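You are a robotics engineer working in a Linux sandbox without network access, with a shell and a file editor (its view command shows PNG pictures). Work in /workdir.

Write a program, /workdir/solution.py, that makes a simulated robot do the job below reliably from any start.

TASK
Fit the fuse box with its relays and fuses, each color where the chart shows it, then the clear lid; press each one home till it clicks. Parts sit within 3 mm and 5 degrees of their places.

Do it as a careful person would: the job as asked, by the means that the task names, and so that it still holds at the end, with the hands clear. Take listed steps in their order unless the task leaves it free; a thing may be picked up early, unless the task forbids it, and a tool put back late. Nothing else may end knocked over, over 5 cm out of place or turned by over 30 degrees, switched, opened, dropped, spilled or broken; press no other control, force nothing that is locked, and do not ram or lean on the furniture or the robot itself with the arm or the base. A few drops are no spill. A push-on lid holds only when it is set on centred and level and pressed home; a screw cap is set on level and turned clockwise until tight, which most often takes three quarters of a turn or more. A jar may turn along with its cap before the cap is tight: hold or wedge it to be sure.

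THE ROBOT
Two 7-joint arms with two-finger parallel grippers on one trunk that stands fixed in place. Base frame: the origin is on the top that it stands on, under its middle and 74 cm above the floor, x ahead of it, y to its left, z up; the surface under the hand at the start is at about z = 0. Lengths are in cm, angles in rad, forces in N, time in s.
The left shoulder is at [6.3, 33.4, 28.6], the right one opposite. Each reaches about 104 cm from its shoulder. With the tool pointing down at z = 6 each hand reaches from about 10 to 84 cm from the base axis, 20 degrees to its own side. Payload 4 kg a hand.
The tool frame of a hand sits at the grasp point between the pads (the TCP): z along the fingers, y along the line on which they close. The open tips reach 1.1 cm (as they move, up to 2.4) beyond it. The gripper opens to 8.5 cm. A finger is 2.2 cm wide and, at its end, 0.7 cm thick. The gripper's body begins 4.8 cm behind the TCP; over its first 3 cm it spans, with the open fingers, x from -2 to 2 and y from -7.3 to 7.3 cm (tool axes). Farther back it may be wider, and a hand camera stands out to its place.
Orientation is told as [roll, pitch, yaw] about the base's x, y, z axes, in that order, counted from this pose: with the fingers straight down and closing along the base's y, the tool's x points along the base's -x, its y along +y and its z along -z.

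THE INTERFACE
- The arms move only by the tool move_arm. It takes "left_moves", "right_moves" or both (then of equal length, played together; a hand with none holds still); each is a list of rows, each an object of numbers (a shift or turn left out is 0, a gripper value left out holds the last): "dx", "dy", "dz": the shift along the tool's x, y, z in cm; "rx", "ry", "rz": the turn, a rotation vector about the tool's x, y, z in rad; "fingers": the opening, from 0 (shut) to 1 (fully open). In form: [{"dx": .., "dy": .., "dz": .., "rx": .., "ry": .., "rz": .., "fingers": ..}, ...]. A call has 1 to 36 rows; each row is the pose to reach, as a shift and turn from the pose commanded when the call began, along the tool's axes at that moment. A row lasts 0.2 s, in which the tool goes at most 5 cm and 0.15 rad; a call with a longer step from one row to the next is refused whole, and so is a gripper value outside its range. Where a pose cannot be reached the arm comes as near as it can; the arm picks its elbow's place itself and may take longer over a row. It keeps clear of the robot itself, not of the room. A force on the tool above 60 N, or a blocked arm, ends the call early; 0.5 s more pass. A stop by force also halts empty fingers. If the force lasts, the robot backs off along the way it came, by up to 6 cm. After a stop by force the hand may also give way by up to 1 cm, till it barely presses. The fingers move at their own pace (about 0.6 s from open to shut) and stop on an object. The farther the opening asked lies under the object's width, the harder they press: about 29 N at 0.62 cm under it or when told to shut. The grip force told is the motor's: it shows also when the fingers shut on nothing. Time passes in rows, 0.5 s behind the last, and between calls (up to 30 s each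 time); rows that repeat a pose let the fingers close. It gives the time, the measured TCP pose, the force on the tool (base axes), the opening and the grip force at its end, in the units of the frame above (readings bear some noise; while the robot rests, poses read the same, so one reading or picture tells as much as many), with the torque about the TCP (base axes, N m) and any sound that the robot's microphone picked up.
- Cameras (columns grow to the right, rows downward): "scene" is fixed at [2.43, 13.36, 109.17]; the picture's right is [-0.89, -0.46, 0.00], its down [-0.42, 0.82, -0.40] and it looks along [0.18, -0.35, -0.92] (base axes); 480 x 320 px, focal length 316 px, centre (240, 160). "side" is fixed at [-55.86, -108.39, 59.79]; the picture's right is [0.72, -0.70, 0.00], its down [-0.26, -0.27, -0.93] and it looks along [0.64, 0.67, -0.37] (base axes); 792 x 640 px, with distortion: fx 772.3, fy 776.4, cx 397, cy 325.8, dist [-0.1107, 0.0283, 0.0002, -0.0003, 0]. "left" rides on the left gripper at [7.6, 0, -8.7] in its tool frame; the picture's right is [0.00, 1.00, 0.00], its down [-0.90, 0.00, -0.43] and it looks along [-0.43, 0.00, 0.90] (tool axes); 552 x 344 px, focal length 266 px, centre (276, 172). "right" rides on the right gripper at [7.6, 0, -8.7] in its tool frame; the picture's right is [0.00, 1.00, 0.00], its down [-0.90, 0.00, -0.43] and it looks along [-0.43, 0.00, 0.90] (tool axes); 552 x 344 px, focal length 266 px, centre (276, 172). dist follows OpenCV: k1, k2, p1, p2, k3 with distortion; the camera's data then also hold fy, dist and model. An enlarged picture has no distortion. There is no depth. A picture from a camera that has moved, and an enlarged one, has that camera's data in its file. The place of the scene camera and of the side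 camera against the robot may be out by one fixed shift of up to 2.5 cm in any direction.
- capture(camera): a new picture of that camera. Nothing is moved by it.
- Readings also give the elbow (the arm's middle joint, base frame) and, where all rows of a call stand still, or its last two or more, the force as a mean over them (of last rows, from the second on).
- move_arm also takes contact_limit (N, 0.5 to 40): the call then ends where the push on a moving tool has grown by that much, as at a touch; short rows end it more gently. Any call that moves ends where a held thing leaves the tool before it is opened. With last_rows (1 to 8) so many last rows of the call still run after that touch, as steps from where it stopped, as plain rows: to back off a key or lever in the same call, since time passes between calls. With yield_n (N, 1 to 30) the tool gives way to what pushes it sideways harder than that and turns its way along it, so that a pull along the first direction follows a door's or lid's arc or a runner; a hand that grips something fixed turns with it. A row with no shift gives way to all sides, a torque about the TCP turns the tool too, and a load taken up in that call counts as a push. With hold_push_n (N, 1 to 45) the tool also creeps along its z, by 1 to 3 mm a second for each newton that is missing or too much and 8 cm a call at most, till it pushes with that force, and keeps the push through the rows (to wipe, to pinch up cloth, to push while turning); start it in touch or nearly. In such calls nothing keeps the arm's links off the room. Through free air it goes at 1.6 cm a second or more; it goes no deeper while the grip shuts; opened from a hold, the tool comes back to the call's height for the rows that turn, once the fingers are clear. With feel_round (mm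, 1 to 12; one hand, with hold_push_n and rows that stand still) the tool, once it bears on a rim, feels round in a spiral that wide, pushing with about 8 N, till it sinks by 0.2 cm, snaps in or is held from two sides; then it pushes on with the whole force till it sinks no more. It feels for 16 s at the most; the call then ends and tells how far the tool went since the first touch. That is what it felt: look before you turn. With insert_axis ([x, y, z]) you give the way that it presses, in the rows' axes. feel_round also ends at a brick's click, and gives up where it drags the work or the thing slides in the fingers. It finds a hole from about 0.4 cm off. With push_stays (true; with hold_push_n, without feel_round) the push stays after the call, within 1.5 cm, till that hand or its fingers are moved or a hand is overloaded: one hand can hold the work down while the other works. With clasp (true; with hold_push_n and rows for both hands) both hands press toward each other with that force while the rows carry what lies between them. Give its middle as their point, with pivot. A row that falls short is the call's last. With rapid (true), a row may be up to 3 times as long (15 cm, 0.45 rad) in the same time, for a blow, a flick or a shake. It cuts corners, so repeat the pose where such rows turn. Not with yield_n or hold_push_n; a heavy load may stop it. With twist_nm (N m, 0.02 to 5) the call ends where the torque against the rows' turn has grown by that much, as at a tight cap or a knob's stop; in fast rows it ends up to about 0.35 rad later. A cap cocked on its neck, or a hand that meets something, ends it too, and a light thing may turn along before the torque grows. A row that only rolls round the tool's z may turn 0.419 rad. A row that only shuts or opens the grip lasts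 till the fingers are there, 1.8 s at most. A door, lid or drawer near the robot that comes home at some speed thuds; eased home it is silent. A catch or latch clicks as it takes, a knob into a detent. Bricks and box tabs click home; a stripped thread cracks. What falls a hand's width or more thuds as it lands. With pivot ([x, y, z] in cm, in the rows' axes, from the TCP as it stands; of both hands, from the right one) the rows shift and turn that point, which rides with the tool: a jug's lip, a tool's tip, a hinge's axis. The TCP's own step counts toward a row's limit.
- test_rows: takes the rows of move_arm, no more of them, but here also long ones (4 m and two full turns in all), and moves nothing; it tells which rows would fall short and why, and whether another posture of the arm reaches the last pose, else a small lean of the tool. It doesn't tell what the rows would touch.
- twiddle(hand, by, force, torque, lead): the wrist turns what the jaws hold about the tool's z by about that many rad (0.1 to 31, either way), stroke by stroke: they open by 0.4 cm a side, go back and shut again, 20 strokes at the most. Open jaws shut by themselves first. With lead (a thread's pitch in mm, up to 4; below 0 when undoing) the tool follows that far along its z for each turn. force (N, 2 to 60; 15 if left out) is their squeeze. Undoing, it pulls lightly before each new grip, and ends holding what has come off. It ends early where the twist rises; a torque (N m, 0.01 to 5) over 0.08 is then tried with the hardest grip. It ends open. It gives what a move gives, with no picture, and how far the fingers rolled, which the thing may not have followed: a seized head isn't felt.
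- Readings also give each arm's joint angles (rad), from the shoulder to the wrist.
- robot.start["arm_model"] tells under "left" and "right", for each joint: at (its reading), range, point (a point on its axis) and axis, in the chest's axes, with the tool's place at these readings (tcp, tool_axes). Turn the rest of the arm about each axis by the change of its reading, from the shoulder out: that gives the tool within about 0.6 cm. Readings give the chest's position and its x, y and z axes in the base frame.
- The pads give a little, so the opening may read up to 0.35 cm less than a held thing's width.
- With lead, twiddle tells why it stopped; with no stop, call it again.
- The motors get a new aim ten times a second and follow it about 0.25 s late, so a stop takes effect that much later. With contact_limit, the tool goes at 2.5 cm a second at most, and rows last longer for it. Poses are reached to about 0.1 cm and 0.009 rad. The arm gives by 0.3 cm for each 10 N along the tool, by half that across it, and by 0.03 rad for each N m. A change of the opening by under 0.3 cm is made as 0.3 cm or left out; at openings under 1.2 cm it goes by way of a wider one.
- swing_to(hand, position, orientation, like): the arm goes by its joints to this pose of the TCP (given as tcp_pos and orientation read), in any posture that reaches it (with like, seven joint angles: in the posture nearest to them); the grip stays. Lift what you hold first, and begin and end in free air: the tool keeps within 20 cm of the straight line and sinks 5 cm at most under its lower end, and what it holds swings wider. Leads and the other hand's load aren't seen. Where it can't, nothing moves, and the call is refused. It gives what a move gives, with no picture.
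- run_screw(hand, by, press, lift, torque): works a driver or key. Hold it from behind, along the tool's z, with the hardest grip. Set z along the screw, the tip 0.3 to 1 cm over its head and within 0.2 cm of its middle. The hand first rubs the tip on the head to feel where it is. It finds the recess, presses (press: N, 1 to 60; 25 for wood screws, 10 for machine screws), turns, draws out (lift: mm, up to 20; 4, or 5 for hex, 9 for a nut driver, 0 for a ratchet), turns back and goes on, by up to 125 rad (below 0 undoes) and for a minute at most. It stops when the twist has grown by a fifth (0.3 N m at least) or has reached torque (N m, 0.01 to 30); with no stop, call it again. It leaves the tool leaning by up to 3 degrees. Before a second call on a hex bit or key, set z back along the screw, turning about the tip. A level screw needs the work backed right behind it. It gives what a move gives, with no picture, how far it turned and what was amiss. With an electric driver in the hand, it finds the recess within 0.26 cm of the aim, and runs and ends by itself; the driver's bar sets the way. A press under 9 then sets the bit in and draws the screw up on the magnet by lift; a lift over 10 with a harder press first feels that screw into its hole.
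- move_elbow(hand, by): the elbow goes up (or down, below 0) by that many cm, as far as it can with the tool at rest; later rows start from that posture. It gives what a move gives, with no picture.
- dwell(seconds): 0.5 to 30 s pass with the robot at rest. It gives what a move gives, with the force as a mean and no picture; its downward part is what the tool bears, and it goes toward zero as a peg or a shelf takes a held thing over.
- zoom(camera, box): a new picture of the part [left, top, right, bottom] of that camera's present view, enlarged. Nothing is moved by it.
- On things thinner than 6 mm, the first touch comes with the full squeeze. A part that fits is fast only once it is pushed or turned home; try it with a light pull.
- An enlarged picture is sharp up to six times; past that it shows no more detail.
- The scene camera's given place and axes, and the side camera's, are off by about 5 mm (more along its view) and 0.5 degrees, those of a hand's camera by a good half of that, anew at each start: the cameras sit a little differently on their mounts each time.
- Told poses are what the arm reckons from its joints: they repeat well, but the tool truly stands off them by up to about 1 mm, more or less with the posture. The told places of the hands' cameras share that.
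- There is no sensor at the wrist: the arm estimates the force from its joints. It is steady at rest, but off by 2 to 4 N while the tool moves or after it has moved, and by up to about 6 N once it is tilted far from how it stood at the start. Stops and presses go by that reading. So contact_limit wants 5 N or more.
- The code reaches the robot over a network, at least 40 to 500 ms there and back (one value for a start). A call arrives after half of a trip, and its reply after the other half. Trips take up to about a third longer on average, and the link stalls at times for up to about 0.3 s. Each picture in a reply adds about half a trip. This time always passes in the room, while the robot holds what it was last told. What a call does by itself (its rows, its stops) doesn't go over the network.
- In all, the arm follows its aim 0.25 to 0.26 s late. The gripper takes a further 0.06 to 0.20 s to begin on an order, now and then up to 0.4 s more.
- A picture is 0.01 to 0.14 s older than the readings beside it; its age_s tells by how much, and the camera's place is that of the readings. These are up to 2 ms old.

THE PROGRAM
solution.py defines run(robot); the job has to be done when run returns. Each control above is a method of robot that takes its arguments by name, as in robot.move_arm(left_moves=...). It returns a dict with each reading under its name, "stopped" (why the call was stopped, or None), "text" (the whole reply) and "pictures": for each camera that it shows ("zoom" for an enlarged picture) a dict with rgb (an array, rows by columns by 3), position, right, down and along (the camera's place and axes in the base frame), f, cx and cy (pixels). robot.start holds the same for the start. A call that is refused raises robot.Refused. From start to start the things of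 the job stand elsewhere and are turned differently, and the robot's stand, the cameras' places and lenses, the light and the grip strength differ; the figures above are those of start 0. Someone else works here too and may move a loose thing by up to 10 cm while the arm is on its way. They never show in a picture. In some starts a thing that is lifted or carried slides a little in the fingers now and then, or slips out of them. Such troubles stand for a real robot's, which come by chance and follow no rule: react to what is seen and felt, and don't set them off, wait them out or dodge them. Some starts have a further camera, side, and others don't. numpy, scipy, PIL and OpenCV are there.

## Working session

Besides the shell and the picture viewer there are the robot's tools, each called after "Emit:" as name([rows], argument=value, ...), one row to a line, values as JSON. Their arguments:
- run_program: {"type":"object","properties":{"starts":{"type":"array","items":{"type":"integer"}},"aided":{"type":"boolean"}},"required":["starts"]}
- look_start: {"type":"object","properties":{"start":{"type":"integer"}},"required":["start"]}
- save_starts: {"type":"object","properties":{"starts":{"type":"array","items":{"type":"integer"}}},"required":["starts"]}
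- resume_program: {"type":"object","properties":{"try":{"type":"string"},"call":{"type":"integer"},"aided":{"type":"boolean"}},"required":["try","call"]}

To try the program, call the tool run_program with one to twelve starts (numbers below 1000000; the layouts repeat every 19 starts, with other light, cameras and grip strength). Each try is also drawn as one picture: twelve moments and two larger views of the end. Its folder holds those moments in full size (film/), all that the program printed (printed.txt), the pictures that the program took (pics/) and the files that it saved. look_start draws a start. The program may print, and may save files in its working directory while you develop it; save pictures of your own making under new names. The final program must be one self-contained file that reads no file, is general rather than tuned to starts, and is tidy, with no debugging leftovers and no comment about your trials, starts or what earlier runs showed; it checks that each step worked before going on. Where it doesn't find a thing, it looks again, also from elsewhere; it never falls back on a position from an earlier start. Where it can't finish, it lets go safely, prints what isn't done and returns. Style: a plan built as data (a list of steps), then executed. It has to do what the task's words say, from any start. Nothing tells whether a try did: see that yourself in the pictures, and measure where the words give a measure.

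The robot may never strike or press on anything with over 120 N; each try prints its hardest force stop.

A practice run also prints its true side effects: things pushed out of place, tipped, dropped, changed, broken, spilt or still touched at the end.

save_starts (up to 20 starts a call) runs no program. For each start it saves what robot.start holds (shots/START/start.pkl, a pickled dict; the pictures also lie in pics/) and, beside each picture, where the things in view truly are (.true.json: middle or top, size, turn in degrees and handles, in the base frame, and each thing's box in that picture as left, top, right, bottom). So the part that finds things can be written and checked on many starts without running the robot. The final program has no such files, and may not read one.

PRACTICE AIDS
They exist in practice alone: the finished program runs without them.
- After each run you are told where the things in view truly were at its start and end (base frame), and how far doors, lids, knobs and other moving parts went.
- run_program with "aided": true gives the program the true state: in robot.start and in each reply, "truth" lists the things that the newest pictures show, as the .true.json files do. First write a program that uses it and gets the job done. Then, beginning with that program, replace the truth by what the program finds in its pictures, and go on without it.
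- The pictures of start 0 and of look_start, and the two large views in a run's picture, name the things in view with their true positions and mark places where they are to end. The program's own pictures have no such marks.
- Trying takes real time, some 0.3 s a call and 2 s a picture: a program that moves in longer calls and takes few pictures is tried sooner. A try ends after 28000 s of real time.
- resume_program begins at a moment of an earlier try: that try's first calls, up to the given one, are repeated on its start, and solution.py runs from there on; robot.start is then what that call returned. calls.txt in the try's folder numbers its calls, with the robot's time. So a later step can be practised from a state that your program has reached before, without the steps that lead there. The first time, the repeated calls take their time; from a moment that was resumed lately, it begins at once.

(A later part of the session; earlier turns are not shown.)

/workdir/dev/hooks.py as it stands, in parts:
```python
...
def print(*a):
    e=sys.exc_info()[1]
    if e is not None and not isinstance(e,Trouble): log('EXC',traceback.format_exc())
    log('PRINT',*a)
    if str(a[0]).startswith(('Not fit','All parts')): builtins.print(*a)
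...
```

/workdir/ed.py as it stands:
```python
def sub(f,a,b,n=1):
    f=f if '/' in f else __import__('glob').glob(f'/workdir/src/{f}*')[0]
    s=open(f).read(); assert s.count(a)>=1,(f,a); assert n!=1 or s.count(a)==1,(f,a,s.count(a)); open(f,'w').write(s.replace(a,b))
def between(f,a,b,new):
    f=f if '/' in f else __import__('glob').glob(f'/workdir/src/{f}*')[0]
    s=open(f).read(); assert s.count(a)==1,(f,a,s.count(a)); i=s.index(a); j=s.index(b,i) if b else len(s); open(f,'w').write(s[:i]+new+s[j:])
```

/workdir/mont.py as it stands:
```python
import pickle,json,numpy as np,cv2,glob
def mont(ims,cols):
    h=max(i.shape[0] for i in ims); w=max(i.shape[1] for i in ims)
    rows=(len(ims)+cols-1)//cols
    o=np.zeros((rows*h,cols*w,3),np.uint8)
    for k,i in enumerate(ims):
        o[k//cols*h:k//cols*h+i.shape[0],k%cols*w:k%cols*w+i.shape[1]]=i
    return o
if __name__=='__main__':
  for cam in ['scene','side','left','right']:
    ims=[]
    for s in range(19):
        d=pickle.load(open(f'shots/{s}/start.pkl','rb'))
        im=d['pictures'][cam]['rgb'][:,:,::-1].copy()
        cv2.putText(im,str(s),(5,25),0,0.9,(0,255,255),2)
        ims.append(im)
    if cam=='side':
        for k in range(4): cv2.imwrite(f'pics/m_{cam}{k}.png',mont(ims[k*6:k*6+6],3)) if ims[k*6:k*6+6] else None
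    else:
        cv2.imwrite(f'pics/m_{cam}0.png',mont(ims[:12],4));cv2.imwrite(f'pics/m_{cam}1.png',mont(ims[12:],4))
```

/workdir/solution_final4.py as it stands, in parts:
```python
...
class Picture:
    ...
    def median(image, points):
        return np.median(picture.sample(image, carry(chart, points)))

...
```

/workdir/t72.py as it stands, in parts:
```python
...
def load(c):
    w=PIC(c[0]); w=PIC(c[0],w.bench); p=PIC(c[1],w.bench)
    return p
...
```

```bash
cd /workdir; python3 t78.py > /tmp/before.txt 2>&1; python3 - <<'P'
from ed import sub
sub('c_tparts','''    Gray is darker than the lit wood near it, and bluer than white.
''','''    Gray is darker than the lit wood near it, and bluer than white; where that wood glares, white does too.
''')
sub('c_tparts','''        ground = picture.light[(away < 4) & picture.wood & ~picture.hidden]
        light = np.median(picture.light[face]) - max(np.percentile(ground, 90) if len(ground) > 20 else 0, 0.05)
''','''        near = (away < 4) & picture.wood & ~picture.hidden
        ground = picture.light[near]
        if len(ground) > 20 and picture.clipped[near].mean() > 0.6 and picture.clipped[face].mean() < 0.1:
            return "gray"
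        light = np.median(picture.light[face]) - max(np.percentile(ground, 90) if len(ground) > 20 else 0, 0.05)
''')
P
./mk; python3 lint.py; python3 t78.py > /tmp/after.txt 2>&1; cat /tmp/before.txt; echo; cat /tmp/after.txt; diff solution.py solution_final4.py
```

```text
unused run
unused __str__
0 035_start156/pics/300_zoom.json white 0.94 0.0 [223. 227. 222.] -0.16 0.09
1 035_start156/pics/285_zoom.json white 0.8 0.0 [215. 219. 214.] -0.2 0.06
2 035_start156/pics/1728_zoom.json gray 0.59 0.0 [194. 199. 194.] -0.22 -0.03
3 026_start81/pics/322_zoom.json gray 0.54 0.0 [202. 197. 203.] -0.16 -0.02
4 035_start156/pics/1724_zoom.json gray 0.51 0.0 [192. 197. 192.] -0.22 -0.03
5 026_start81/pics/092_zoom.json gray 0.5 0.0 [190. 186. 192.] -0.21 -0.03
6 026_start81/pics/128_zoom.json gray 0.37 0.0 [196. 190. 196.] -0.17 -0.02
7 035_start156/pics/193_zoom.json white 0.33 1.0 [255. 255. 255.] 0.06 -0.01
8 035_start156/pics/415_zoom.json None 0.33 0.01 [220. 222. 212.] -0.07 -0.01
9 026_start81/pics/087_zoom.json gray 0.32 0.0 [196. 191. 198.] -0.19 -0.03
10 035_start156/pics/099_zoom.json gray 0.23 0.0 [174. 177. 172.] -0.34 -0.04
11 035_start156/pics/268_zoom.json gray 0.16 0.0 [177. 181. 177.] -0.25 -0.02
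12 027_start100/pics/246_zoom.json white 0.14 1.0 [255. 255. 255.] 0.15 0.0
13 027_start100/pics/260_zoom.json white 0.13 1.0 [255. 255. 255.] 0.15 0.0
14 028_start114/pics/275_zoom.json white 0.13 0.94 [255. 255. 255.] 0.13 0.01

0 035_start156/pics/300_zoom.json gray 0.94 0.0 [223. 227. 222.] -0.16 0.09
1 035_start156/pics/285_zoom.json gray 0.8 0.0 [215. 219. 214.] -0.2 0.06
2 035_start156/pics/1728_zoom.json gray 0.59 0.0 [194. 199. 194.] -0.22 -0.03
3 026_start81/pics/322_zoom.json gray 0.54 0.0 [202. 197. 203.] -0.16 -0.02
4 035_start156/pics/1724_zoom.json gray 0.51 0.0 [192. 197. 192.] -0.22 -0.03
5 026_start81/pics/092_zoom.json gray 0.5 0.0 [190. 186. 192.] -0.21 -0.03
6 026_start81/pics/128_zoom.json gray 0.37 0.0 [196. 190. 196.] -0.17 -0.02
7 035_start156/pics/193_zoom.json white 0.33 1.0 [255. 255. 255.] 0.06 -0.01
8 035_start156/pics/415_zoom.json None 0.33 0.01 [220. 222. 212.] -0.07 -0.01
9 026_start81/pics/087_zoom.json gray 0.32 0.0 [196. 191. 198.] -0.19 -0.03
10 035_start156/pics/099_zoom.json gray 0.23 0.0 [174. 177. 172.] -0.34 -0.04
11 035_start156/pics/268_zoom.json gray 0.16 0.0 [177. 181. 177.] -0.25 -0.02
12 027_start100/pics/246_zoom.json white 0.14 1.0 [255. 255. 255.] 0.15 0.0
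13 027_start100/pics/260_zoom.json white 0.13 1.0 [255. 255. 255.] 0.15 0.0
14 028_start114/pics/275_zoom.json white 0.13 0.94 [255. 255. 255.] 0.13 0.01
677c677
<     Gray is darker than the lit wood near it, and bluer than white; where that wood glares, white does too.
---
>     Gray is darker than the lit wood near it, and bluer than white.
683,686c683
<         near = (away < 4) & picture.wood & ~picture.hidden
<         ground = picture.light[near]
<         if len(ground) > 20 and picture.clipped[near].mean() > 0.6 and picture.clipped[face].mean() < 0.1:
<             return "gray"
---
>         ground = picture.light[(away < 4) & picture.wood & ~picture.hidden]
```

```bash
cd /workdir; cp solution.py solution_final5.py; rm -rf src_final5; cp -r src src_final5; df -h /workdir | tail -1
```

```text
/dev/vda        252G   17G   65G  21% /
```

Emit:
run_program(starts=[159,160,161,162,163,164,165,166,167,168,169,170])

```text
start 159: the program ran to its end; ended at 1965 s after 854 calls; force stops 0; side effects: none; picture: runs/036_start159/film.png
truly, at the start (base frame, cm): green fuse middle [20.8, -52.0, 0.7], turned 83.0 degrees; pink fuse middle [32.2, -27.6, 0.7], turned 6.0 degrees; red fuse middle [27.7, -37.3, 0.7], turned -61.0 degrees; blue fuse middle [23.6, -30.3, 0.7], turned 96.0 degrees; yellow fuse middle [37.1, -30.7, 0.7], turned -84.0 degrees; blue fuse middle [7.2, -46.3, 0.7], turned 99.0 degrees; pink fuse middle [39.6, -45.9, 0.7], turned -27.0 degrees; yellow fuse middle [6.3, -17.6, 0.7], turned 3.0 degrees; red fuse middle [14.7, -40.0, 0.7], turned -61.0 degrees; green fuse middle [17.7, -21.8, 0.7], turned 100.0 degrees; gray relay middle [32.8, 8.6, 1.2], turned -127.0 degrees; orange relay middle [39.4, -10.5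, 1.2], turned -137.0 degrees; white relay middle [36.6, -0.7, 1.2], turned 144.0 degrees; gray relay middle [3.1, 10.1, 1.2], turned -15.0 degrees; clear lid middle [48.7, 26.4, 2.9], turned 11.0 degrees; fuse chart middle [57.9, -13.9, 13.3], turned -104.0 degrees
truly, at the end (base frame, cm): green fuse middle [19.4, -15.2, 4.2], turned -90.0 degrees; pink fuse middle [23.8, -4.4, 4.2], turned -90.0 degrees; red fuse middle [23.8, -8.0, 4.2], turned -90.0 degrees; blue fuse middle [23.8, -11.6, 4.2], turned -90.0 degrees; yellow fuse middle [19.4, -8.0, 4.2], turned -90.0 degrees; blue fuse middle [19.4, -0.8, 4.2], turned -91.0 degrees; pink fuse middle [19.4, -4.4, 4.2], turned -90.0 degrees; yellow fuse middle [23.8, -15.2, 4.2], turned -90.0 degrees; red fuse middle [19.4, -11.6, 4.2], turned -90.0 degrees; green fuse middle [23.8, -0.8, 4.2], turned -90.0 degrees; gray relay middle [28.5, -0.8, 4.8], turned -90.0 degrees; orange relay middle [28.5, -5.5, 4.9], turned -90.0 degrees; white relay middle [28.5, -10.4, 4.8], turned -90.0 degrees; gray relay middle [28.5, -15.2, 4.8], turned -90.0 degrees; clear lid middle [24.0, -8.0, 6.2], turned -90.0 degrees
fit socket 5: the fingers did not close on the green fuse
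fit socket 5: the green fuse is not where it was
fit socket 8: the right hand did not get there: stopped (right hand): the held thing left the tool; the commanded pose is now the measured one
fit socket 14: the right hand did not get there: stopped in row 14 (right hand): the held thing left the tool; the commanded pose is now the measured one
fit socket 14: the right hand did not get there: stopped in row 2 (right hand): the held thing left the tool; the commanded pose is now the measured one
All parts and the lid have clicked home.

start 160: the program ran to its end; ended at 1933 s after 817 calls; force stops 0; side effects: none; picture: runs/036_start160/film.png
truly, at the start (base frame, cm): green fuse middle [37.2, 30.6, 0.7], turned 176.0 degrees; pink fuse middle [29.3, -8.3, 0.7], turned 58.0 degrees; red fuse middle [1.0, 7.7, 0.7], turned 74.0 degrees; blue fuse middle [46.2, -7.6, 0.7], turned -84.0 degrees; yellow fuse middle [64.1, -3.1, 0.7], turned 90.0 degrees; blue fuse middle [36.6, -0.6, 0.7], turned -113.0 degrees; pink fuse middle [49.2, 22.2, 0.7], turned -139.0 degrees; yellow fuse middle [53.5, 27.9, 0.7], turned -179.0 degrees; red fuse middle [31.2, 11.8, 0.7], turned 138.0 degrees; green fuse middle [32.3, 5.5, 0.7], turned -80.0 degrees; gray relay middle [91.2, 17.3, 1.2], turned -176.0 degrees; orange relay middle [52.4, -8.5, 1.2], turned 84.0 degrees; white relay middle [57.8, 23.1, 1.2], turned 14.0 degrees; gray relay middle [74.8, 7.0, 1.2], turned -119.0 degrees; clear lid middle [82.3, -9.5, 2.9], turned -38.0 degrees; fuse chart middle [40.8, -27.0, 13.3], turned -178.0 degrees
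truly, at the end (base frame, cm): green fuse middle [44.8, 10.6, 4.2], turned 180.0 degrees; pink fuse middle [55.6, 10.6, 4.2], turned -180.0 degrees; red fuse middle [48.4, 10.6, 4.2], turned 180.0 degrees; blue fuse middle [48.4, 6.2, 4.2], turned 180.0 degrees; yellow fuse middle [44.8, 6.2, 4.2], turned -180.0 degrees; blue fuse middle [59.2, 10.6, 4.2], turned -179.0 degrees; pink fuse middle [55.6, 6.2, 4.2], turned 180.0 degrees; yellow fuse middle [52.0, 10.6, 4.2], turned 179.0 degrees; red fuse middle [52.0, 6.2, 4.2], turned -180.0 degrees; green fuse middle [59.2, 6.2, 4.2], turned 180.0 degrees; gray relay middle [44.8, 1.5, 4.8], turned -180.0 degrees; orange relay middle [54.4, 1.5, 4.8], turned 180.0 degrees; white relay middle [49.6, 1.5, 4.8], turned -180.0 degrees; gray relay middle [59.2, 1.5, 4.8], turned 180.0 degrees; clear lid middle [52.0, 6.0, 6.2], turned -180.0 degrees; fuse chart middle [40.8, -27.0, 13.3], turned -178.0 degrees
fit socket 6: the left hand did not get there: stopped (left hand): the held thing left the tool; the commanded pose is now the measured one
fit socket 13: the red fuse is not where it was
fit socket 13: the red fuse is not where it was
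fit the lid: the left hand did not get there: stopped in row 7 (left hand): the held thing left the tool; the commanded pose is now the measured one
All parts and the lid have clicked home.

start 161: the program ran to its end; ended at 1720 s after 731 calls; force stops 0; side effects: none; picture: runs/036_start161/film.png
truly, at the start (base frame, cm): green fuse middle [23.6, -8.6, 0.7], turned -118.0 degrees; pink fuse middle [35.2, -11.5, 0.7], turned 177.0 degrees; red fuse middle [29.1, 23.4, 0.7], turned 135.0 degrees; blue fuse middle [26.2, 6.8, 0.7], turned -61.0 degrees; yellow fuse middle [34.7, 6.8, 0.7], turned 74.0 degrees; blue fuse middle [7.9, 6.5, 0.7], turned 76.0 degrees; pink fuse middle [33.6, 1.0, 0.7], turned 0.0 degrees; yellow fuse middle [25.8, -3.9, 0.7], turned 96.0 degrees; red fuse middle [37.7, 16.6, 0.7], turned 81.0 degrees; green fuse middle [40.8, -5.9, 0.7], turned 116.0 degrees; gray relay middle [72.8, 18.3, 1.2], turned 110.0 degrees; orange relay middle [40.8, 24.2, 1.2], turned -26.0 degrees; white relay middle [81.9, 34.4, 1.2], turned 67.0 degrees; gray relay middle [58.2, -4.3, 1.2], turned 20.0 degrees; clear lid middle [87.6, -2.6, 2.9], turned 79.0 degrees; fuse chart middle [53.0, -27.7, 13.3], turned -173.0 degrees
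truly, at the end (base frame, cm): green fuse middle [44.8, 10.6, 4.2], turned -180.0 degrees; pink fuse middle [55.6, 10.6, 4.2], turned 180.0 degrees; red fuse middle [48.4, 10.6, 4.2], turned 180.0 degrees; blue fuse middle [48.4, 6.2, 4.2], turned -180.0 degrees; yellow fuse middle [44.8, 6.2, 4.2], turned -179.0 degrees; blue fuse middle [59.2, 10.6, 4.2], turned 180.0 degrees; pink fuse middle [55.6, 6.2, 4.2], turned 180.0 degrees; yellow fuse middle [52.0, 10.6, 4.2], turned 180.0 degrees; red fuse middle [52.0, 6.2, 4.2], turned 180.0 degrees; green fuse middle [59.2, 6.2, 4.2], turned -180.0 degrees; gray relay middle [44.8, 1.5, 4.8], turned -180.0 degrees; orange relay middle [54.4, 1.5, 4.9], turned -180.0 degrees; white relay middle [49.6, 1.5, 4.8], turned 180.0 degrees; gray relay middle [59.2, 1.5, 4.8], turned -180.0 degrees; clear lid middle [52.0, 6.0, 6.2], turned 0.0 degrees
All parts and the lid have clicked home.

start 162: the program ran to its end; ended at 1759 s after 786 calls; force stops 0; side effects: none; picture: runs/036_start162/film.png
truly, at the start (base frame, cm): green fuse middle [41.8, -5.1, 0.7], turned 98.0 degrees; pink fuse middle [27.4, 27.6, 0.7], turned -174.0 degrees; red fuse middle [28.0, -12.3, 0.7], turned -9.0 degrees; blue fuse middle [33.2, 9.0, 0.7], turned 149.0 degrees; yellow fuse middle [46.9, -8.1, 0.7], turned -28.0 degrees; blue fuse middle [16.6, 14.5, 0.7], turned -162.0 degrees; pink fuse middle [20.5, -0.2, 0.7], turned -67.0 degrees; yellow fuse middle [39.6, 17.1, 0.7], turned -30.0 degrees; red fuse middle [24.7, 0.4, 0.7], turned -176.0 degrees; green fuse middle [6.4, 12.1, 0.7], turned -91.0 degrees; gray relay middle [72.4, 23.3, 1.2], turned 30.0 degrees; orange relay middle [53.1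, 21.9, 1.2], turned 122.0 degrees; white relay middle [46.3, 26.5, 1.2], turned -136.0 degrees; gray relay middle [64.7, 15.3, 1.2], turned -85.0 degrees; clear lid middle [92.1, 4.8, 2.9], turned 30.0 degrees; fuse chart middle [56.9, -28.4, 13.3], turned 176.0 degrees
truly, at the end (base frame, cm): green fuse middle [59.2, 6.2, 4.2], turned 180.0 degrees; pink fuse middle [55.6, 10.6, 4.2], turned -180.0 degrees; red fuse middle [48.4, 10.6, 4.2], turned 180.0 degrees; blue fuse middle [48.4, 6.2, 4.2], turned 180.0 degrees; yellow fuse middle [44.8, 6.2, 4.2], turned 180.0 degrees; blue fuse middle [59.2, 10.6, 4.2], turned 180.0 degrees; pink fuse middle [55.6, 6.2, 4.2], turned -180.0 degrees; yellow fuse middle [52.0, 10.6, 4.2], turned 180.0 degrees; red fuse middle [52.0, 6.2, 4.2], turned 180.0 degrees; green fuse middle [44.8, 10.6, 4.2], turned 180.0 degrees; gray relay middle [44.8, 1.5, 4.8], turned 180.0 degrees; orange relay middle [54.4, 1.5, 4.9], turned 180.0 degrees; white relay middle [49.6, 1.5, 4.8], turned 180.0 degrees; gray relay middle [59.2, 1.5, 4.8], turned 180.0 degrees; clear lid middle [52.0, 6.0, 6.2], turned 180.0 degrees
fit socket 10: the blue fuse is not where it was
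All parts and the lid have clicked home.

start 163: the program ran to its end; ended at 2027 s after 882 calls; force stops 0; side effects: none; picture: runs/036_start163/film.png
truly, at the start (base frame, cm): green fuse middle [27.2, -7.7, 0.7], turned -107.0 degrees; pink fuse middle [14.3, 2.4, 0.7], turned -176.0 degrees; red fuse middle [20.3, 9.7, 0.7], turned -73.0 degrees; blue fuse middle [43.7, -7.9, 0.7], turned -7.0 degrees; yellow fuse middle [35.0, -4.9, 0.7], turned 86.0 degrees; blue fuse middle [50.5, 17.3, 0.7], turned 86.0 degrees; pink fuse middle [31.2, 12.0, 0.7], turned 67.0 degrees; yellow fuse middle [27.7, 26.0, 0.7], turned -15.0 degrees; red fuse middle [9.9, 14.9, 0.7], turned -5.0 degrees; green fuse middle [22.1, 26.1, 0.7], turned -78.0 degrees; gray relay middle [87.3, 27.7, 1.2], turned -18.0 degrees; orange relay middle [56.9, 22.5, 1.2], turned -25.0 degrees; white relay middle [95.7, 6.0, 1.2], turned 72.0 degrees; gray relay middle [73.0, 17.0, 1.2], turned 29.0 degrees; clear lid middle [79.7, 1.0, 2.9], turned 99.0 degrees; fuse chart middle [46.1, -29.0, 13.3], turned 169.0 degrees
truly, at the end (base frame, cm): pink fuse middle [55.6, 10.6, 4.2], turned -180.0 degrees; red fuse middle [52.0, 6.2, 4.2], turned 180.0 degrees; blue fuse middle [59.2, 10.6, 4.2], turned -180.0 degrees; yellow fuse middle [44.8, 6.2, 4.2], turned -180.0 degrees; blue fuse middle [48.4, 6.2, 4.2], turned -180.0 degrees; pink fuse middle [55.6, 6.2, 4.2], turned -179.0 degrees; yellow fuse middle [52.0, 10.6, 4.2], turned -180.0 degrees; red fuse middle [48.4, 10.6, 4.2], turned -180.0 degrees; green fuse middle [44.8, 10.6, 4.2], turned -180.0 degrees; gray relay middle [44.8, 1.5, 4.8], turned -180.0 degrees; orange relay middle [54.4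, 1.5, 4.8], turned 180.0 degrees; white relay middle [49.6, 1.5, 4.8], turned 180.0 degrees; gray relay middle [59.2, 1.5, 4.8], turned 180.0 degrees; clear lid middle [52.0, 6.0, 6.2], turned 0.0 degrees
fit the lid: the left hand did not get there: stopped in row 6 (left hand): the held thing left the tool; the commanded pose is now the measured one
All parts and the lid have clicked home.

start 164: the program ran to its end; ended at 2053 s after 1002 calls; force stops 0; side effects: none; picture: runs/036_start164/film.png
truly, at the start (base frame, cm): green fuse middle [27.0, 2.5, 0.7], turned 175.0 degrees; pink fuse middle [31.7, 3.4, 0.7], turned -108.0 degrees; red fuse middle [27.0, 8.8, 0.7], turned 88.0 degrees; blue fuse middle [51.4, 15.4, 0.7], turned -113.0 degrees; yellow fuse middle [34.2, 14.1, 0.7], turned 12.0 degrees; blue fuse middle [21.8, 3.4, 0.7], turned -135.0 degrees; pink fuse middle [43.2, -4.6, 0.7], turned 138.0 degrees; yellow fuse middle [11.4, 7.8, 0.7], turned -152.0 degrees; red fuse middle [34.7, -1.0, 0.7], turned 176.0 degrees; green fuse middle [36.3, 30.1, 0.7], turned -59.0 degrees; gray relay middle [63.1, -3.8, 1.2], turned -57.0 degrees; orange relay middle [48.1, 30.3, 1.2], turned 17.0 degrees; white relay middle [72.3, 30.0, 1.2], turned 126.0 degrees; gray relay middle [61.0, 23.5, 1.2], turned 61.0 degrees; clear lid middle [84.8, -2.3, 2.9], turned 19.0 degrees; fuse chart middle [55.7, -25.5, 13.3], turned -177.0 degrees
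truly, at the end (base frame, cm): green fuse middle [59.2, 6.2, 4.2], turned -180.0 degrees; pink fuse middle [55.6, 10.6, 4.2], turned -180.0 degrees; red fuse middle [48.4, 10.6, 4.2], turned 180.0 degrees; blue fuse middle [48.4, 6.2, 4.2], turned -180.0 degrees; yellow fuse middle [44.8, 6.2, 4.2], turned 180.0 degrees; blue fuse middle [59.2, 10.6, 4.2], turned -180.0 degrees; pink fuse middle [55.6, 6.2, 4.2], turned -180.0 degrees; yellow fuse middle [52.0, 10.6, 4.2], turned -180.0 degrees; red fuse middle [52.0, 6.2, 4.2], turned -179.0 degrees; green fuse middle [44.8, 10.6, 4.2], turned -180.0 degrees; gray relay middle [59.2, 1.5, 4.8], turned -180.0 degrees; orange relay middle [54.4, 1.5, 4.8], turned -180.0 degrees; white relay middle [49.6, 1.5, 4.8], turned -180.0 degrees; gray relay middle [44.6, 1.5, 5.0], turned 180.0 degrees; clear lid middle [52.0, 6.0, 6.2], turned 0.0 degrees
fit socket 2: the right hand did not get there: stopped (right hand): the held thing left the tool; the commanded pose is now the measured one
fit socket 2: the right hand did not get there: stopped (right hand): the held thing left the tool; the commanded pose is now the measured one
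fit socket 2: the left hand did not get there: stopped in row 5 (left hand): the held thing left the tool; the commanded pose is now the measured one
fit socket 5: the left hand did not get there: stopped (left hand): the held thing left the tool; the commanded pose is now the measured one
fit socket 13: the fingers did not close on the red fuse
fit socket 13: the red fuse is not where it was
All parts and the lid have clicked home.

start 165: the program ran to its end; ended at 2271 s after 896 calls; force stops 0; side effects: none; picture: runs/036_start165/film.png
truly, at the start (base frame, cm): green fuse middle [46.0, -13.0, 0.7], turned -14.0 degrees; pink fuse middle [40.1, -18.9, 0.7], turned -60.0 degrees; red fuse middle [22.0, -27.9, 0.7], turned 145.0 degrees; blue fuse middle [29.0, -35.1, 0.7], turned -99.0 degrees; yellow fuse middle [29.5, -29.7, 0.7], turned -126.0 degrees; blue fuse middle [33.6, -42.0, 0.7], turned -149.0 degrees; pink fuse middle [4.3, -21.7, 0.7], turned -114.0 degrees; yellow fuse middle [38.7, -52.6, 0.7], turned 176.0 degrees; red fuse middle [10.9, -45.6, 0.7], turned 26.0 degrees; green fuse middle [41.6, -23.2, 0.7], turned 67.0 degrees; gray relay middle [9.4, 21.3, 1.2], turned -62.0 degrees; orange relay middle [39.2, 5.5, 1.2], turned -170.0 degrees; white relay middle [23.1, 35.8, 1.2], turned 140.0 degrees; gray relay middle [18.3, 6.3, 1.2], turned -3.0 degrees; clear lid middle [41.6, 20.4, 2.9], turned -4.0 degrees; fuse chart middle [60.5, -12.3, 13.3], turned -91.0 degrees
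truly, at the end (base frame, cm): green fuse middle [28.8, -0.8, 4.2], turned -90.0 degrees; pink fuse middle [28.8, -4.4, 4.2], turned -90.0 degrees; red fuse middle [28.8, -8.0, 4.2], turned -91.0 degrees; blue fuse middle [28.8, -11.6, 4.2], turned -90.0 degrees; yellow fuse middle [28.8, -15.2, 4.2], turned -90.0 degrees; blue fuse middle [24.4, -0.8, 4.2], turned -90.0 degrees; pink fuse middle [24.4, -4.4, 4.2], turned -90.0 degrees; yellow fuse middle [24.4, -8.0, 4.2], turned -90.0 degrees; red fuse middle [24.4, -11.6, 4.2], turned -90.0 degrees; green fuse middle [24.4, -15.2, 4.2], turned -90.0 degrees; gray relay middle [33.5, -15.2, 4.8], turned -90.0 degrees; orange relay middle [33.5, -5.6, 4.8], turned -90.0 degrees; white relay middle [33.5, -10.4, 4.8], turned -90.0 degrees; gray relay middle [33.5, -0.8, 4.8], turned -90.0 degrees; clear lid middle [29.0, -8.0, 6.2], turned -90.0 degrees
fit socket 7: the left hand did not get there: stopped (left hand): the held thing left the tool; the commanded pose is now the measured one
fit socket 7: the left hand did not get there: stopped in row 14 (left hand): the held thing left the tool; the commanded pose is now the measured one
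fit socket 9: the left hand did not get there: stopped (left hand): the held thing left the tool; the commanded pose is now the measured one
All parts and the lid have clicked home.

start 166: the program ran to its end; ended at 1586 s after 754 calls; force stops 0; side effects: none; picture: runs/036_start166/film.png
truly, at the start (base frame, cm): green fuse middle [43.8, 29.5, 0.7], turned -31.0 degrees; pink fuse middle [30.1, -8.3, 0.7], turned 153.0 degrees; red fuse middle [33.6, 8.9, 0.7], turned -22.0 degrees; blue fuse middle [20.0, 28.7, 0.7], turned 62.0 degrees; yellow fuse middle [30.7, 18.6, 0.7], turned -110.0 degrees; blue fuse middle [48.1, -5.3, 0.7], turned 104.0 degrees; pink fuse middle [35.5, -9.2, 0.7], turned -25.0 degrees; yellow fuse middle [37.8, -3.5, 0.7], turned 96.0 degrees; red fuse middle [27.8, 1.4, 0.7], turned 95.0 degrees; green fuse middle [38.8, 12.0, 0.7], turned -78.0 degrees; gray relay middle [73.6, 10.9, 1.2], turned 140.0 degrees; orange relay middle [60.6, -7.6, 1.2], turned -166.0 degrees; white relay middle [70.8, -1.5, 1.2], turned 84.0 degrees; gray relay middle [52.3, 16.6, 1.2], turned 162.0 degrees; clear lid middle [90.9, 3.5, 2.9], turned -23.0 degrees; fuse chart middle [44.1, -26.7, 13.3], turned 172.0 degrees
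truly, at the end (base frame, cm): green fuse middle [44.8, 10.6, 4.2], turned 180.0 degrees; pink fuse middle [55.6, 10.6, 4.2], turned 179.0 degrees; red fuse middle [52.0, 6.2, 4.2], turned -180.0 degrees; blue fuse middle [59.2, 10.6, 4.2], turned -180.0 degrees; yellow fuse middle [52.0, 10.6, 4.2], turned 180.0 degrees; blue fuse middle [48.4, 6.2, 4.2], turned -180.0 degrees; pink fuse middle [55.6, 6.2, 4.2], turned -180.0 degrees; yellow fuse middle [44.8, 6.2, 4.2], turned -180.0 degrees; red fuse middle [48.4, 10.6, 4.2], turned 180.0 degrees; green fuse middle [59.2, 6.2, 4.2], turned -179.0 degrees; gray relay middle [44.8, 1.5, 4.8], turned -180.0 degrees; orange relay middle [54.4, 1.5, 4.8], turned 180.0 degrees; white relay middle [49.6, 1.5, 4.8], turned 180.0 degrees; gray relay middle [59.2, 1.5, 4.8], turned -180.0 degrees; clear lid middle [52.0, 6.0, 6.2], turned -180.0 degrees
fit socket 3: the fingers did not close on the white relay
fit socket 3: the white relay is not where it was
fit socket 10: the blue fuse is not where it was
All parts and the lid have clicked home.

start 167: the program ran to its end; ended at 1748 s after 767 calls; force stops 0; side effects: none; picture: runs/036_start167/film.png
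truly, at the start (base frame, cm): green fuse middle [9.1, -4.1, 0.7], turned 177.0 degrees; pink fuse middle [42.4, 8.3, 0.7], turned 123.0 degrees; red fuse middle [9.5, -18.8, 0.7], turned 19.0 degrees; blue fuse middle [45.8, 2.8, 0.7], turned -178.0 degrees; yellow fuse middle [41.7, 20.1, 0.7], turned 154.0 degrees; blue fuse middle [32.1, -34.4, 0.7], turned -72.0 degrees; pink fuse middle [35.9, -8.7, 0.7], turned -142.0 degrees; yellow fuse middle [37.5, 2.6, 0.7], turned -32.0 degrees; red fuse middle [23.0, -10.7, 0.7], turned -30.0 degrees; green fuse middle [21.7, -2.9, 0.7], turned -153.0 degrees; gray relay middle [15.4, 37.1, 1.2], turned 41.0 degrees; orange relay middle [10.8, 13.9, 1.2], turned -66.0 degrees; white relay middle [40.3, 40.7, 1.2], turned -109.0 degrees; gray relay middle [45.2, 27.3, 1.2], turned -118.0 degrees; clear lid middle [39.0, 57.8, 2.9], turned 118.0 degrees; fuse chart middle [63.1, 6.5, 13.3], turned -100.0 degrees
truly, at the end (base frame, cm): green fuse middle [24.4, 9.8, 4.2], turned -90.0 degrees; pink fuse middle [28.8, 20.6, 4.2], turned -90.0 degrees; red fuse middle [24.4, 13.4, 4.2], turned -90.0 degrees; blue fuse middle [28.8, 13.4, 4.2], turned -91.0 degrees; yellow fuse middle [28.8, 9.8, 4.2], turned -90.0 degrees; blue fuse middle [24.4, 24.2, 4.2], turned -90.0 degrees; pink fuse middle [24.4, 20.6, 4.2], turned -90.0 degrees; yellow fuse middle [24.4, 17.0, 4.2], turned -90.0 degrees; red fuse middle [28.8, 17.0, 4.2], turned -90.0 degrees; green fuse middle [28.8, 24.2, 4.2], turned -90.0 degrees; gray relay middle [33.5, 9.8, 4.8], turned -90.0 degrees; orange relay middle [33.5, 19.4, 4.8], turned -90.0 degrees; white relay middle [33.4, 14.6, 4.9], turned -90.0 degrees; gray relay middle [33.5,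 24.2, 4.8], turned -90.0 degrees; clear lid middle [29.0, 17.0, 6.2], turned 90.0 degrees
All parts and the lid have clicked home.

start 168: the program ran to its end; ended at 1955 s after 796 calls; force stops 0; side effects: none; picture: runs/036_start168/film.png
truly, at the start (base frame, cm): green fuse middle [12.3, -8.4, 0.7], turned 60.0 degrees; pink fuse middle [0.8, -26.5, 0.7], turned 30.0 degrees; red fuse middle [25.7, -52.8, 0.7], turned 123.0 degrees; blue fuse middle [15.6, -31.0, 0.7], turned -5.0 degrees; yellow fuse middle [13.0, -36.6, 0.7], turned -34.0 degrees; blue fuse middle [23.9, -34.9, 0.7], turned -145.0 degrees; pink fuse middle [32.7, -25.1, 0.7], turned 82.0 degrees; yellow fuse middle [36.5, -11.5, 0.7], turned 37.0 degrees; red fuse middle [26.7, -47.4, 0.7], turned -178.0 degrees; green fuse middle [13.5, -21.7, 0.7], turned 12.0 degrees; gray relay middle [18.5, 17.1, 1.2], turned -164.0 degrees; orange relay middle [20.1, 39.5, 1.2], turned -1.0 degrees; white relay middle [3.9, 15.7, 1.2], turned 3.0 degrees; gray relay middle [12.0, -15.7, 1.2], turned -86.0 degrees; clear lid middle [40.4, 24.2, 2.9], turned 149.0 degrees; fuse chart middle [58.5, -12.3, 13.3], turned -104.0 degrees
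truly, at the end (base frame, cm): green fuse middle [19.4, -15.2, 4.2], turned -90.0 degrees; pink fuse middle [19.4, -4.4, 4.2], turned -90.0 degrees; red fuse middle [19.4, -11.6, 4.2], turned -90.0 degrees; blue fuse middle [23.8, -11.6, 4.2], turned -90.0 degrees; yellow fuse middle [19.4, -8.0, 4.2], turned -90.0 degrees; blue fuse middle [19.4, -0.8, 4.2], turned -90.0 degrees; pink fuse middle [23.8, -4.4, 4.2], turned -90.0 degrees; yellow fuse middle [23.8, -15.2, 4.2], turned -90.0 degrees; red fuse middle [23.8, -8.0, 4.2], turned -90.0 degrees; green fuse middle [23.8, -0.8, 4.2], turned -90.0 degrees; gray relay middle [28.5, -15.2, 4.8], turned -90.0 degrees; orange relay middle [28.5, -5.6, 4.8], turned -90.0 degrees; white relay middle [28.5, -10.4, 4.8], turned -90.0 degrees; gray relay middle [28.5, -0.8, 4.8], turned -90.0 degrees; clear lid middle [24.0, -8.0, 6.2], turned 90.0 degrees
fit socket 12: the yellow fuse is not to be made out
All parts and the lid have clicked home.

start 169: the program ran to its end; ended at 1847 s after 827 calls; force stops 0; side effects: none; picture: runs/036_start169/film.png
truly, at the start (base frame, cm): green fuse middle [45.1, -39.6, 0.7], turned 176.0 degrees; pink fuse middle [35.3, -16.3, 0.7], turned -137.0 degrees; red fuse middle [22.3, 17.3, 0.7], turned -29.0 degrees; blue fuse middle [36.9, -25.2, 0.7], turned -16.0 degrees; yellow fuse middle [37.4, -11.1, 0.7], turned -162.0 degrees; blue fuse middle [30.5, -25.7, 0.7], turned 125.0 degrees; pink fuse middle [15.9, -33.8, 0.7], turned 143.0 degrees; yellow fuse middle [22.3, -27.9, 0.7], turned -120.0 degrees; red fuse middle [44.5, -3.3, 0.7], turned -21.0 degrees; green fuse middle [11.7, -5.5, 0.7], turned 149.0 degrees; gray relay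 middle [8.6, 23.8, 1.2], turned -129.0 degrees; orange relay middle [19.0, -6.1, 1.2], turned 7.0 degrees; white relay middle [32.8, 49.1, 1.2], turned 134.0 degrees; gray relay middle [39.4, -1.7, 1.2], turned -50.0 degrees; clear lid middle [45.0, 27.2, 2.9], turned -122.0 degrees; fuse chart middle [62.4, -11.1, 13.3], turned -74.0 degrees
truly, at the end (base frame, cm): green fuse middle [24.4, -5.2, 4.2], turned -90.0 degrees; pink fuse middle [28.8, 5.6, 4.2], turned -90.0 degrees; red fuse middle [28.8, 2.0, 4.2], turned -90.0 degrees; blue fuse middle [24.4, 9.2, 4.2], turned -90.0 degrees; yellow fuse middle [28.8, -5.2, 4.2], turned -90.0 degrees; blue fuse middle [28.8, -1.6, 4.2], turned -90.0 degrees; pink fuse middle [24.4, 5.6, 4.2], turned -90.0 degrees; yellow fuse middle [24.4, 2.0, 4.2], turned -89.0 degrees; red fuse middle [24.4, -1.6, 4.2], turned -90.0 degrees; green fuse middle [28.8, 9.2, 4.2], turned -90.0 degrees; gray relay middle [33.5, -5.2, 4.8], turned -90.0 degrees; orange relay middle [33.5, 4.4, 4.8], turned -90.0 degrees; white relay middle [33.5, -0.4, 4.8], turned -90.0 degrees; gray relay middle [33.5, 9.2, 4.8], turned -90.0 degrees; clear lid middle [29.0, 2.0, 6.2], turned -90.0 degrees
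fit socket 1: the fingers met something above the gray relay
fit socket 1: the fingers did not close on the gray relay
fit socket 5: the fingers did not close on the green fuse
fit socket 5: the green fuse is not where it was
All parts and the lid have clicked home.

start 170: the program ran to its end; ended at 2098 s after 958 calls; force stops 0; side effects: none; picture: runs/036_start170/film.png
truly, at the start (base frame, cm): green fuse middle [31.7, -25.6, 0.7], turned -28.0 degrees; pink fuse middle [27.4, -10.3, 0.7], turned 4.0 degrees; red fuse middle [17.2, 20.9, 0.7], turned -33.0 degrees; blue fuse middle [24.5, -33.5, 0.7], turned -100.0 degrees; yellow fuse middle [38.7, 3.9, 0.7], turned -53.0 degrees; blue fuse middle [21.8, -9.1, 0.7], turned 138.0 degrees; pink fuse middle [45.0, -2.4, 0.7], turned -96.0 degrees; yellow fuse middle [46.3, 2.9, 0.7], turned -18.0 degrees; red fuse middle [40.6, 9.2, 0.7], turned 16.0 degrees; green fuse middle [21.0, -26.2, 0.7], turned 22.0 degrees; gray relay middle [20.3, 49.1, 1.2], turned 92.0 degrees; orange relay middle [16.6, 42.9, 1.2], turned 85.0 degrees; white relay middle [20.2, 28.5, 1.2], turned -157.0 degrees; gray relay middle [27.4, 52.9, 1.2], turned -117.0 degrees; clear lid middle [36.7, 31.6, 2.9], turned -106.0 degrees; fuse chart middle [60.2, 3.3, 13.3], turned -92.0 degrees
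truly, at the end (base frame, cm): green fuse middle [28.8, 14.2, 4.2], turned -90.0 degrees; pink fuse middle [24.4, 10.6, 4.2], turned -90.0 degrees; red fuse middle [24.4, 3.4, 4.2], turned -90.0 degrees; blue fuse middle [24.4, 14.2, 4.2], turned -90.0 degrees; yellow fuse middle [24.4, 7.0, 4.2], turned -90.0 degrees; blue fuse middle [28.8, 3.4, 4.2], turned -90.0 degrees; pink fuse middle [28.8, 10.6, 4.2], turned -90.0 degrees; yellow fuse middle [28.8, -0.2, 4.2], turned -90.0 degrees; red fuse middle [28.8, 7.0, 4.2], turned -90.0 degrees; green fuse middle [24.4, -0.2, 4.2], turned -89.0 degrees; gray relay middle [33.5, 14.2, 4.8], turned -90.0 degrees; orange relay middle [33.4, 9.4, 4.9], turned -90.0 degrees; white relay middle [33.5, 4.6, 4.8], turned -90.0 degrees; gray relay middle [33.5, -0.2, 4.8], turned -90.0 degrees; clear lid middle [29.0, 7.0, 6.2], turned -90.0 degrees
fit socket 2: the fingers did not close on the orange relay
fit socket 2: the orange relay is not where it was
fit socket 6: the left hand did not get there: stopped in row 11 (left hand): the held thing left the tool; the commanded pose is now the measured one
fit socket 9: the fingers met something above the yellow fuse
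fit socket 9: the fingers met something above the yellow fuse
fit socket 9: the fingers met something above the yellow fuse
fit socket 12: the left hand did not get there: stopped (left hand): the held thing left the tool; the commanded pose is now the measured one
All parts and the lid have clicked home.
```

```bash
cd /workdir; ls runs/036_start164 | head -20; ls runs/036_start164/film; grep -n -i -E "click|snap" runs/036_start164/calls.txt | head -40; head -c 1500 runs/036_start164/calls.txt; cat runs/036_start164/printed.txt | head -20
```

```text
calls.txt
film
film.png
pics
printed.txt
solution.py
00_0s.png
01_57s.png
02_118s.png
03_217s.png
04_348s.png
05_504s.png
06_699s.png
07_870s.png
08_1022s.png
09_1402s.png
10_1729s.png
11_2053s.png
1 1.3 s move_arm
2 2.7 s move_arm
3 7.9 s swing_to
4 11.8 s swing_to
5 15.3 s swing_to
6 15.4 s capture
7 21.7 s swing_to
8 26.3 s swing_to
9 30.9 s swing_to
10 34.6 s swing_to
11 34.7 s capture
12 42.7 s zoom
13 49.9 s swing_to
14 49.9 s capture
15 50.1 s zoom
16 57.3 s swing_to
17 57.3 s capture
18 57.5 s zoom
19 58.9 s swing_to
20 59.0 s capture
21 60.7 s swing_to
22 60.8 s capture
23 65.7 s swing_to
24 68.1 s swing_to
25 71.1 s swing_to
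26 74.0 s swing_to
27 75.9 s swing_to
28 77.8 s swing_to
29 77.8 s capture
30 78.0 s zoom
31 85.2 s swing_to
32 85.2 s capture
33 85.4 s zoom
34 92.6 s swing_to
35 92.7 s capture
36 92.8 s zoom
37 94.4 s swing_to
38 94.5 s capture
39 96.5 s swing_to
40 96.5 s capture
41 105.1 s swing_to
42 105.2 s capture
43 107.3 s swing_to
44 107.4 s capture
45 111.0 s swing_to
46 111.0 s capture
47 114.5 s swing_to
48 117.5 s swing_to
49 117.6 s capture
50 117.8 s zoom
51 118.3 s capture
52 118.5 s zoom
53 118.7 s zoom
54 118.9 s zoom
55 119.1 s zoom
56 119.4 s zoom
57 119.6 s zoom
58 119.9 s zoom
59 120.1 s zoom
60 120.3 s zoom
61 120.5 s zoom
62 120.7 s zoom
63 120.9 s zoom
64 121.2 s zoom
65 121.4 s zoom
66 121.6 s zoom
67 121.8 s zoom
68 122.0 s zoom
69 124.8 s swing_to
70 127.2 s swing_to
71 128.8 s swing_to
72 128.9 s capture
73 129.2 s zoom
74 131.6 s move_arm
75 133.4 s swing_to
76 133.5 s capture
77 133.7 s zoom
78 137.9 s move_arm
79 139.9 s move_arm
80 141.3 s move_arm
81 143.1 s move_arm
82 145.5 s swing_to
83 145.6 s capture
84 149.5 s movefit socket 2: the right hand did not get there: stopped (right hand): the held thing left the tool; the commanded pose is now the measured one
fit socket 2: the right hand did not get there: stopped (right hand): the held thing left the tool; the commanded pose is now the measured one
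fit socket 2: the left hand did not get there: stopped in row 5 (left hand): the held thing left the tool; the commanded pose is now the measured one
fit socket 5: the left hand did not get there: stopped (left hand): the held thing left the tool; the commanded pose is now the measured one
fit socket 13: the fingers did not close on the red fuse
fit socket 13: the red fuse is not where it was
All parts and the lid have clicked home.
```

View /workdir/runs/036_start164/film.png

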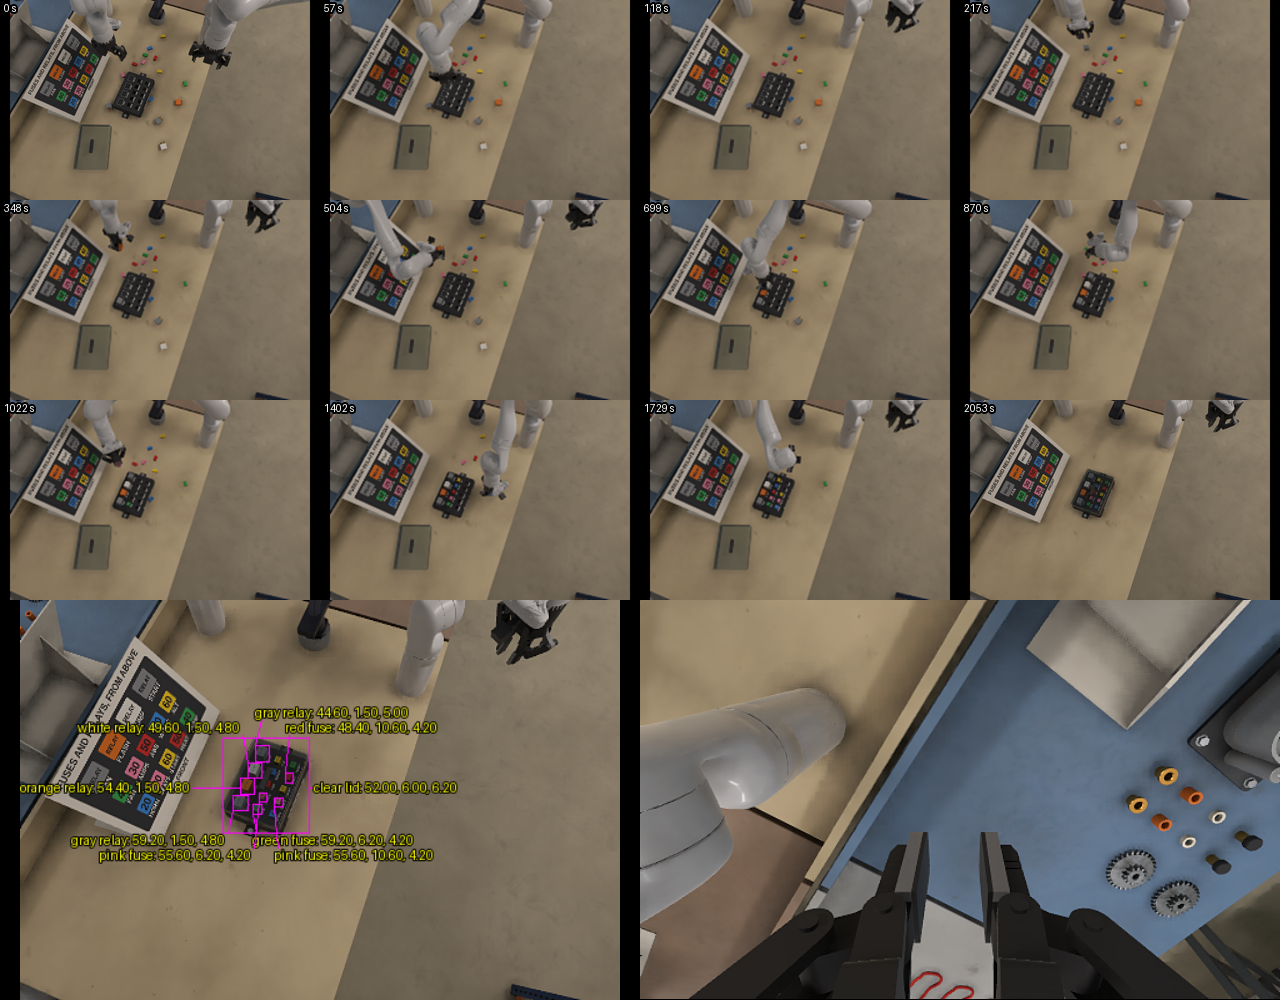

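```bash
cd /workdir; cat m.py; python3 - <<'P'
import json,glob,numpy as np
for f in sorted(glob.glob('runs/036_start164/pics/*_zoom.json'),key=lambda s:int(s.split('/')[-1].split('_')[0])):
    d=json.load(open(f)); n=int(f.split('/')[-1].split('_')[0])
    p=np.array(d['position']); a=np.array(d['along'])
    P=np.array([44.8,1.5,6.0])-p
    z=P@a; u=d['cx']+d['f']*(P@np.array(d['right']))/z; v=d['cy']+d['f']*(P@np.array(d['down']))/z
    if n>300 and z<45 and 0<u<552 and 0<v<344: print(n,np.round(p,1),round(d['f']/z,1),round(u),round(v))
P
sed -n 380,470p runs/036_start164/calls.txt | tr '\n' ';'
```

```text
#!/usr/bin/env python3
"montage: m.py out cols scale files..."
import sys,cv2,numpy as np,os
from mont import mont
out,cols,sc=sys.argv[1],int(sys.argv[2]),float(sys.argv[3])
ims=[]
if os.path.exists(out): os.remove(out)
for f in filter(os.path.exists,sys.argv[4:]):
    i=cv2.imread(f); i=cv2.resize(i,None,fx=sc,fy=sc,interpolation=cv2.INTER_AREA if sc<1 else cv2.INTER_CUBIC)
    cv2.putText(i,os.path.basename(f)[:-4],(3,14),0,0.45,(0,255,255),1); ims.append(i)
cv2.imwrite(out,mont(ims,cols))
328 [54.5 -6.4 25.8] 23.8 489 155
395 [49.5 -6.2 26. ] 24.4 403 158
447 [44.6 -6.3 25.9] 24.4 327 157
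616 [55.5 -1.5 24.6] 26.4 519 81
652 [51.9 13.8 24.6] 21.6 116 288
704 [48.3 -1.5 24.6] 26.3 391 81
740 [44.8 13.7 24.6] 21.6 211 288
1029 [50.5  6.  32.9] 15.5 411 167
1057 [59.6  6.  31.8] 20.4 376 329
380 755.8 s move_arm;381 757.7 s move_arm;382 759.1 s move_arm;383 760.9 s move_arm;384 764.7 s swing_to;385 768.3 s swing_to;386 768.4 s capture;387 772.1 s move_arm;388 777.9 s move_arm;389 779.0 s move_arm;390 780.8 s move_arm;391 782.1 s move_arm;392 786.8 s swing_to;393 786.9 s capture;394 787.1 s zoom;395 791.3 s move_arm;396 793.3 s move_arm;397 794.6 s move_arm;398 796.4 s move_arm;399 800.0 s swing_to;400 800.1 s capture;401 800.3 s zoom;402 804.4 s move_arm;403 808.9 s move_arm;404 826.1 s move_arm;405 830.5 s move_arm;406 831.2 s move_arm;407 832.8 s move_arm;408 834.6 s move_arm;409 836.5 s swing_to;410 836.6 s capture;411 836.8 s zoom;412 838.4 s move_arm;413 843.1 s swing_to;414 843.2 s capture;415 843.4 s zoom;416 847.5 s move_arm;417 848.9 s move_arm;418 850.1 s move_arm;419 851.7 s move_arm;420 853.6 s swing_to;421 853.7 s capture;422 857.6 s move_arm;423 861.2 s move_arm;424 862.3 s move_arm;425 863.9 s move_arm;426 865.8 s move_arm;427 869.9 s swing_to;428 869.9 s capture;429 870.1 s zoom;430 874.2 s move_arm;431 875.6 s move_arm;432 877.0 s move_arm;433 878.6 s move_arm;434 879.9 s swing_to;435 883.5 s swing_to;436 887.2 s swing_to;437 887.3 s capture;438 891.2 s move_arm;439 894.8 s move_arm;440 896.0 s move_arm;441 897.5 s move_arm;442 898.9 s move_arm;443 903.6 s swing_to;444 903.7 s capture;445 903.9 s zoom;446 908.0 s move_arm;447 909.4 s move_arm;448 910.6 s move_arm;449 912.2 s move_arm;450 915.1 s swing_to;451 917.8 s swing_to;452 921.3 s swing_to;453 921.4 s capture;454 921.5 s zoom;455 921.7 s zoom;456 921.9 s zoom;457 922.1 s zoom;458 922.3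 s zoom;459 922.5 s zoom;460 922.7 s zoom;461 922.9 s zoom;462 923.0 s zoom;463 923.2 s zoom;464 923.4 s zoom;465 923.6 s zoom;466 923.8 s zoom;467 924.0 s zoom;468 924.2 s zoom;469 924.4 s zoom;470 924.5 s zoom;
```

```bash
cd /workdir; python3 - <<'P'
import json,glob,numpy as np,cv2
from mont import mont
ims=[]
for f in sorted(glob.glob('runs/036_start164/pics/*.json'),key=lambda s:int(s.split('/')[-1].split('_')[0])):
    d=json.load(open(f)); n=int(f.split('/')[-1].split('_')[0])
    if 'scene' in f or 'side' in f: continue
    p=np.array(d['position']); a=np.array(d['along'])
    P=np.array([44.8,1.5,5.3])-p
    z=P@a; u=d['cx']+d['f']*(P@np.array(d['right']))/z; v=d['cy']+d['f']*(P@np.array(d['down']))/z
    s=d['f']/z
    if n>445 and 0<z<45 and 30<u<522 and 30<v<314 and s>11:
        im=cv2.imread(f[:-4]+'png'); k=300/(7*s)
        M=np.array([[k,0,150-k*u],[0,k,150-k*v]]); c=cv2.warpAffine(im,M,(300,300),flags=cv2.INTER_CUBIC)
        cv2.putText(c,f'{n} {np.round(p).astype(int)}',(3,14),0,.5,(0,255,255),1); ims.append(c)
print(len(ims)); cv2.imwrite('pics/a.png',mont(ims[:20],5))
P
```

```text
25
```

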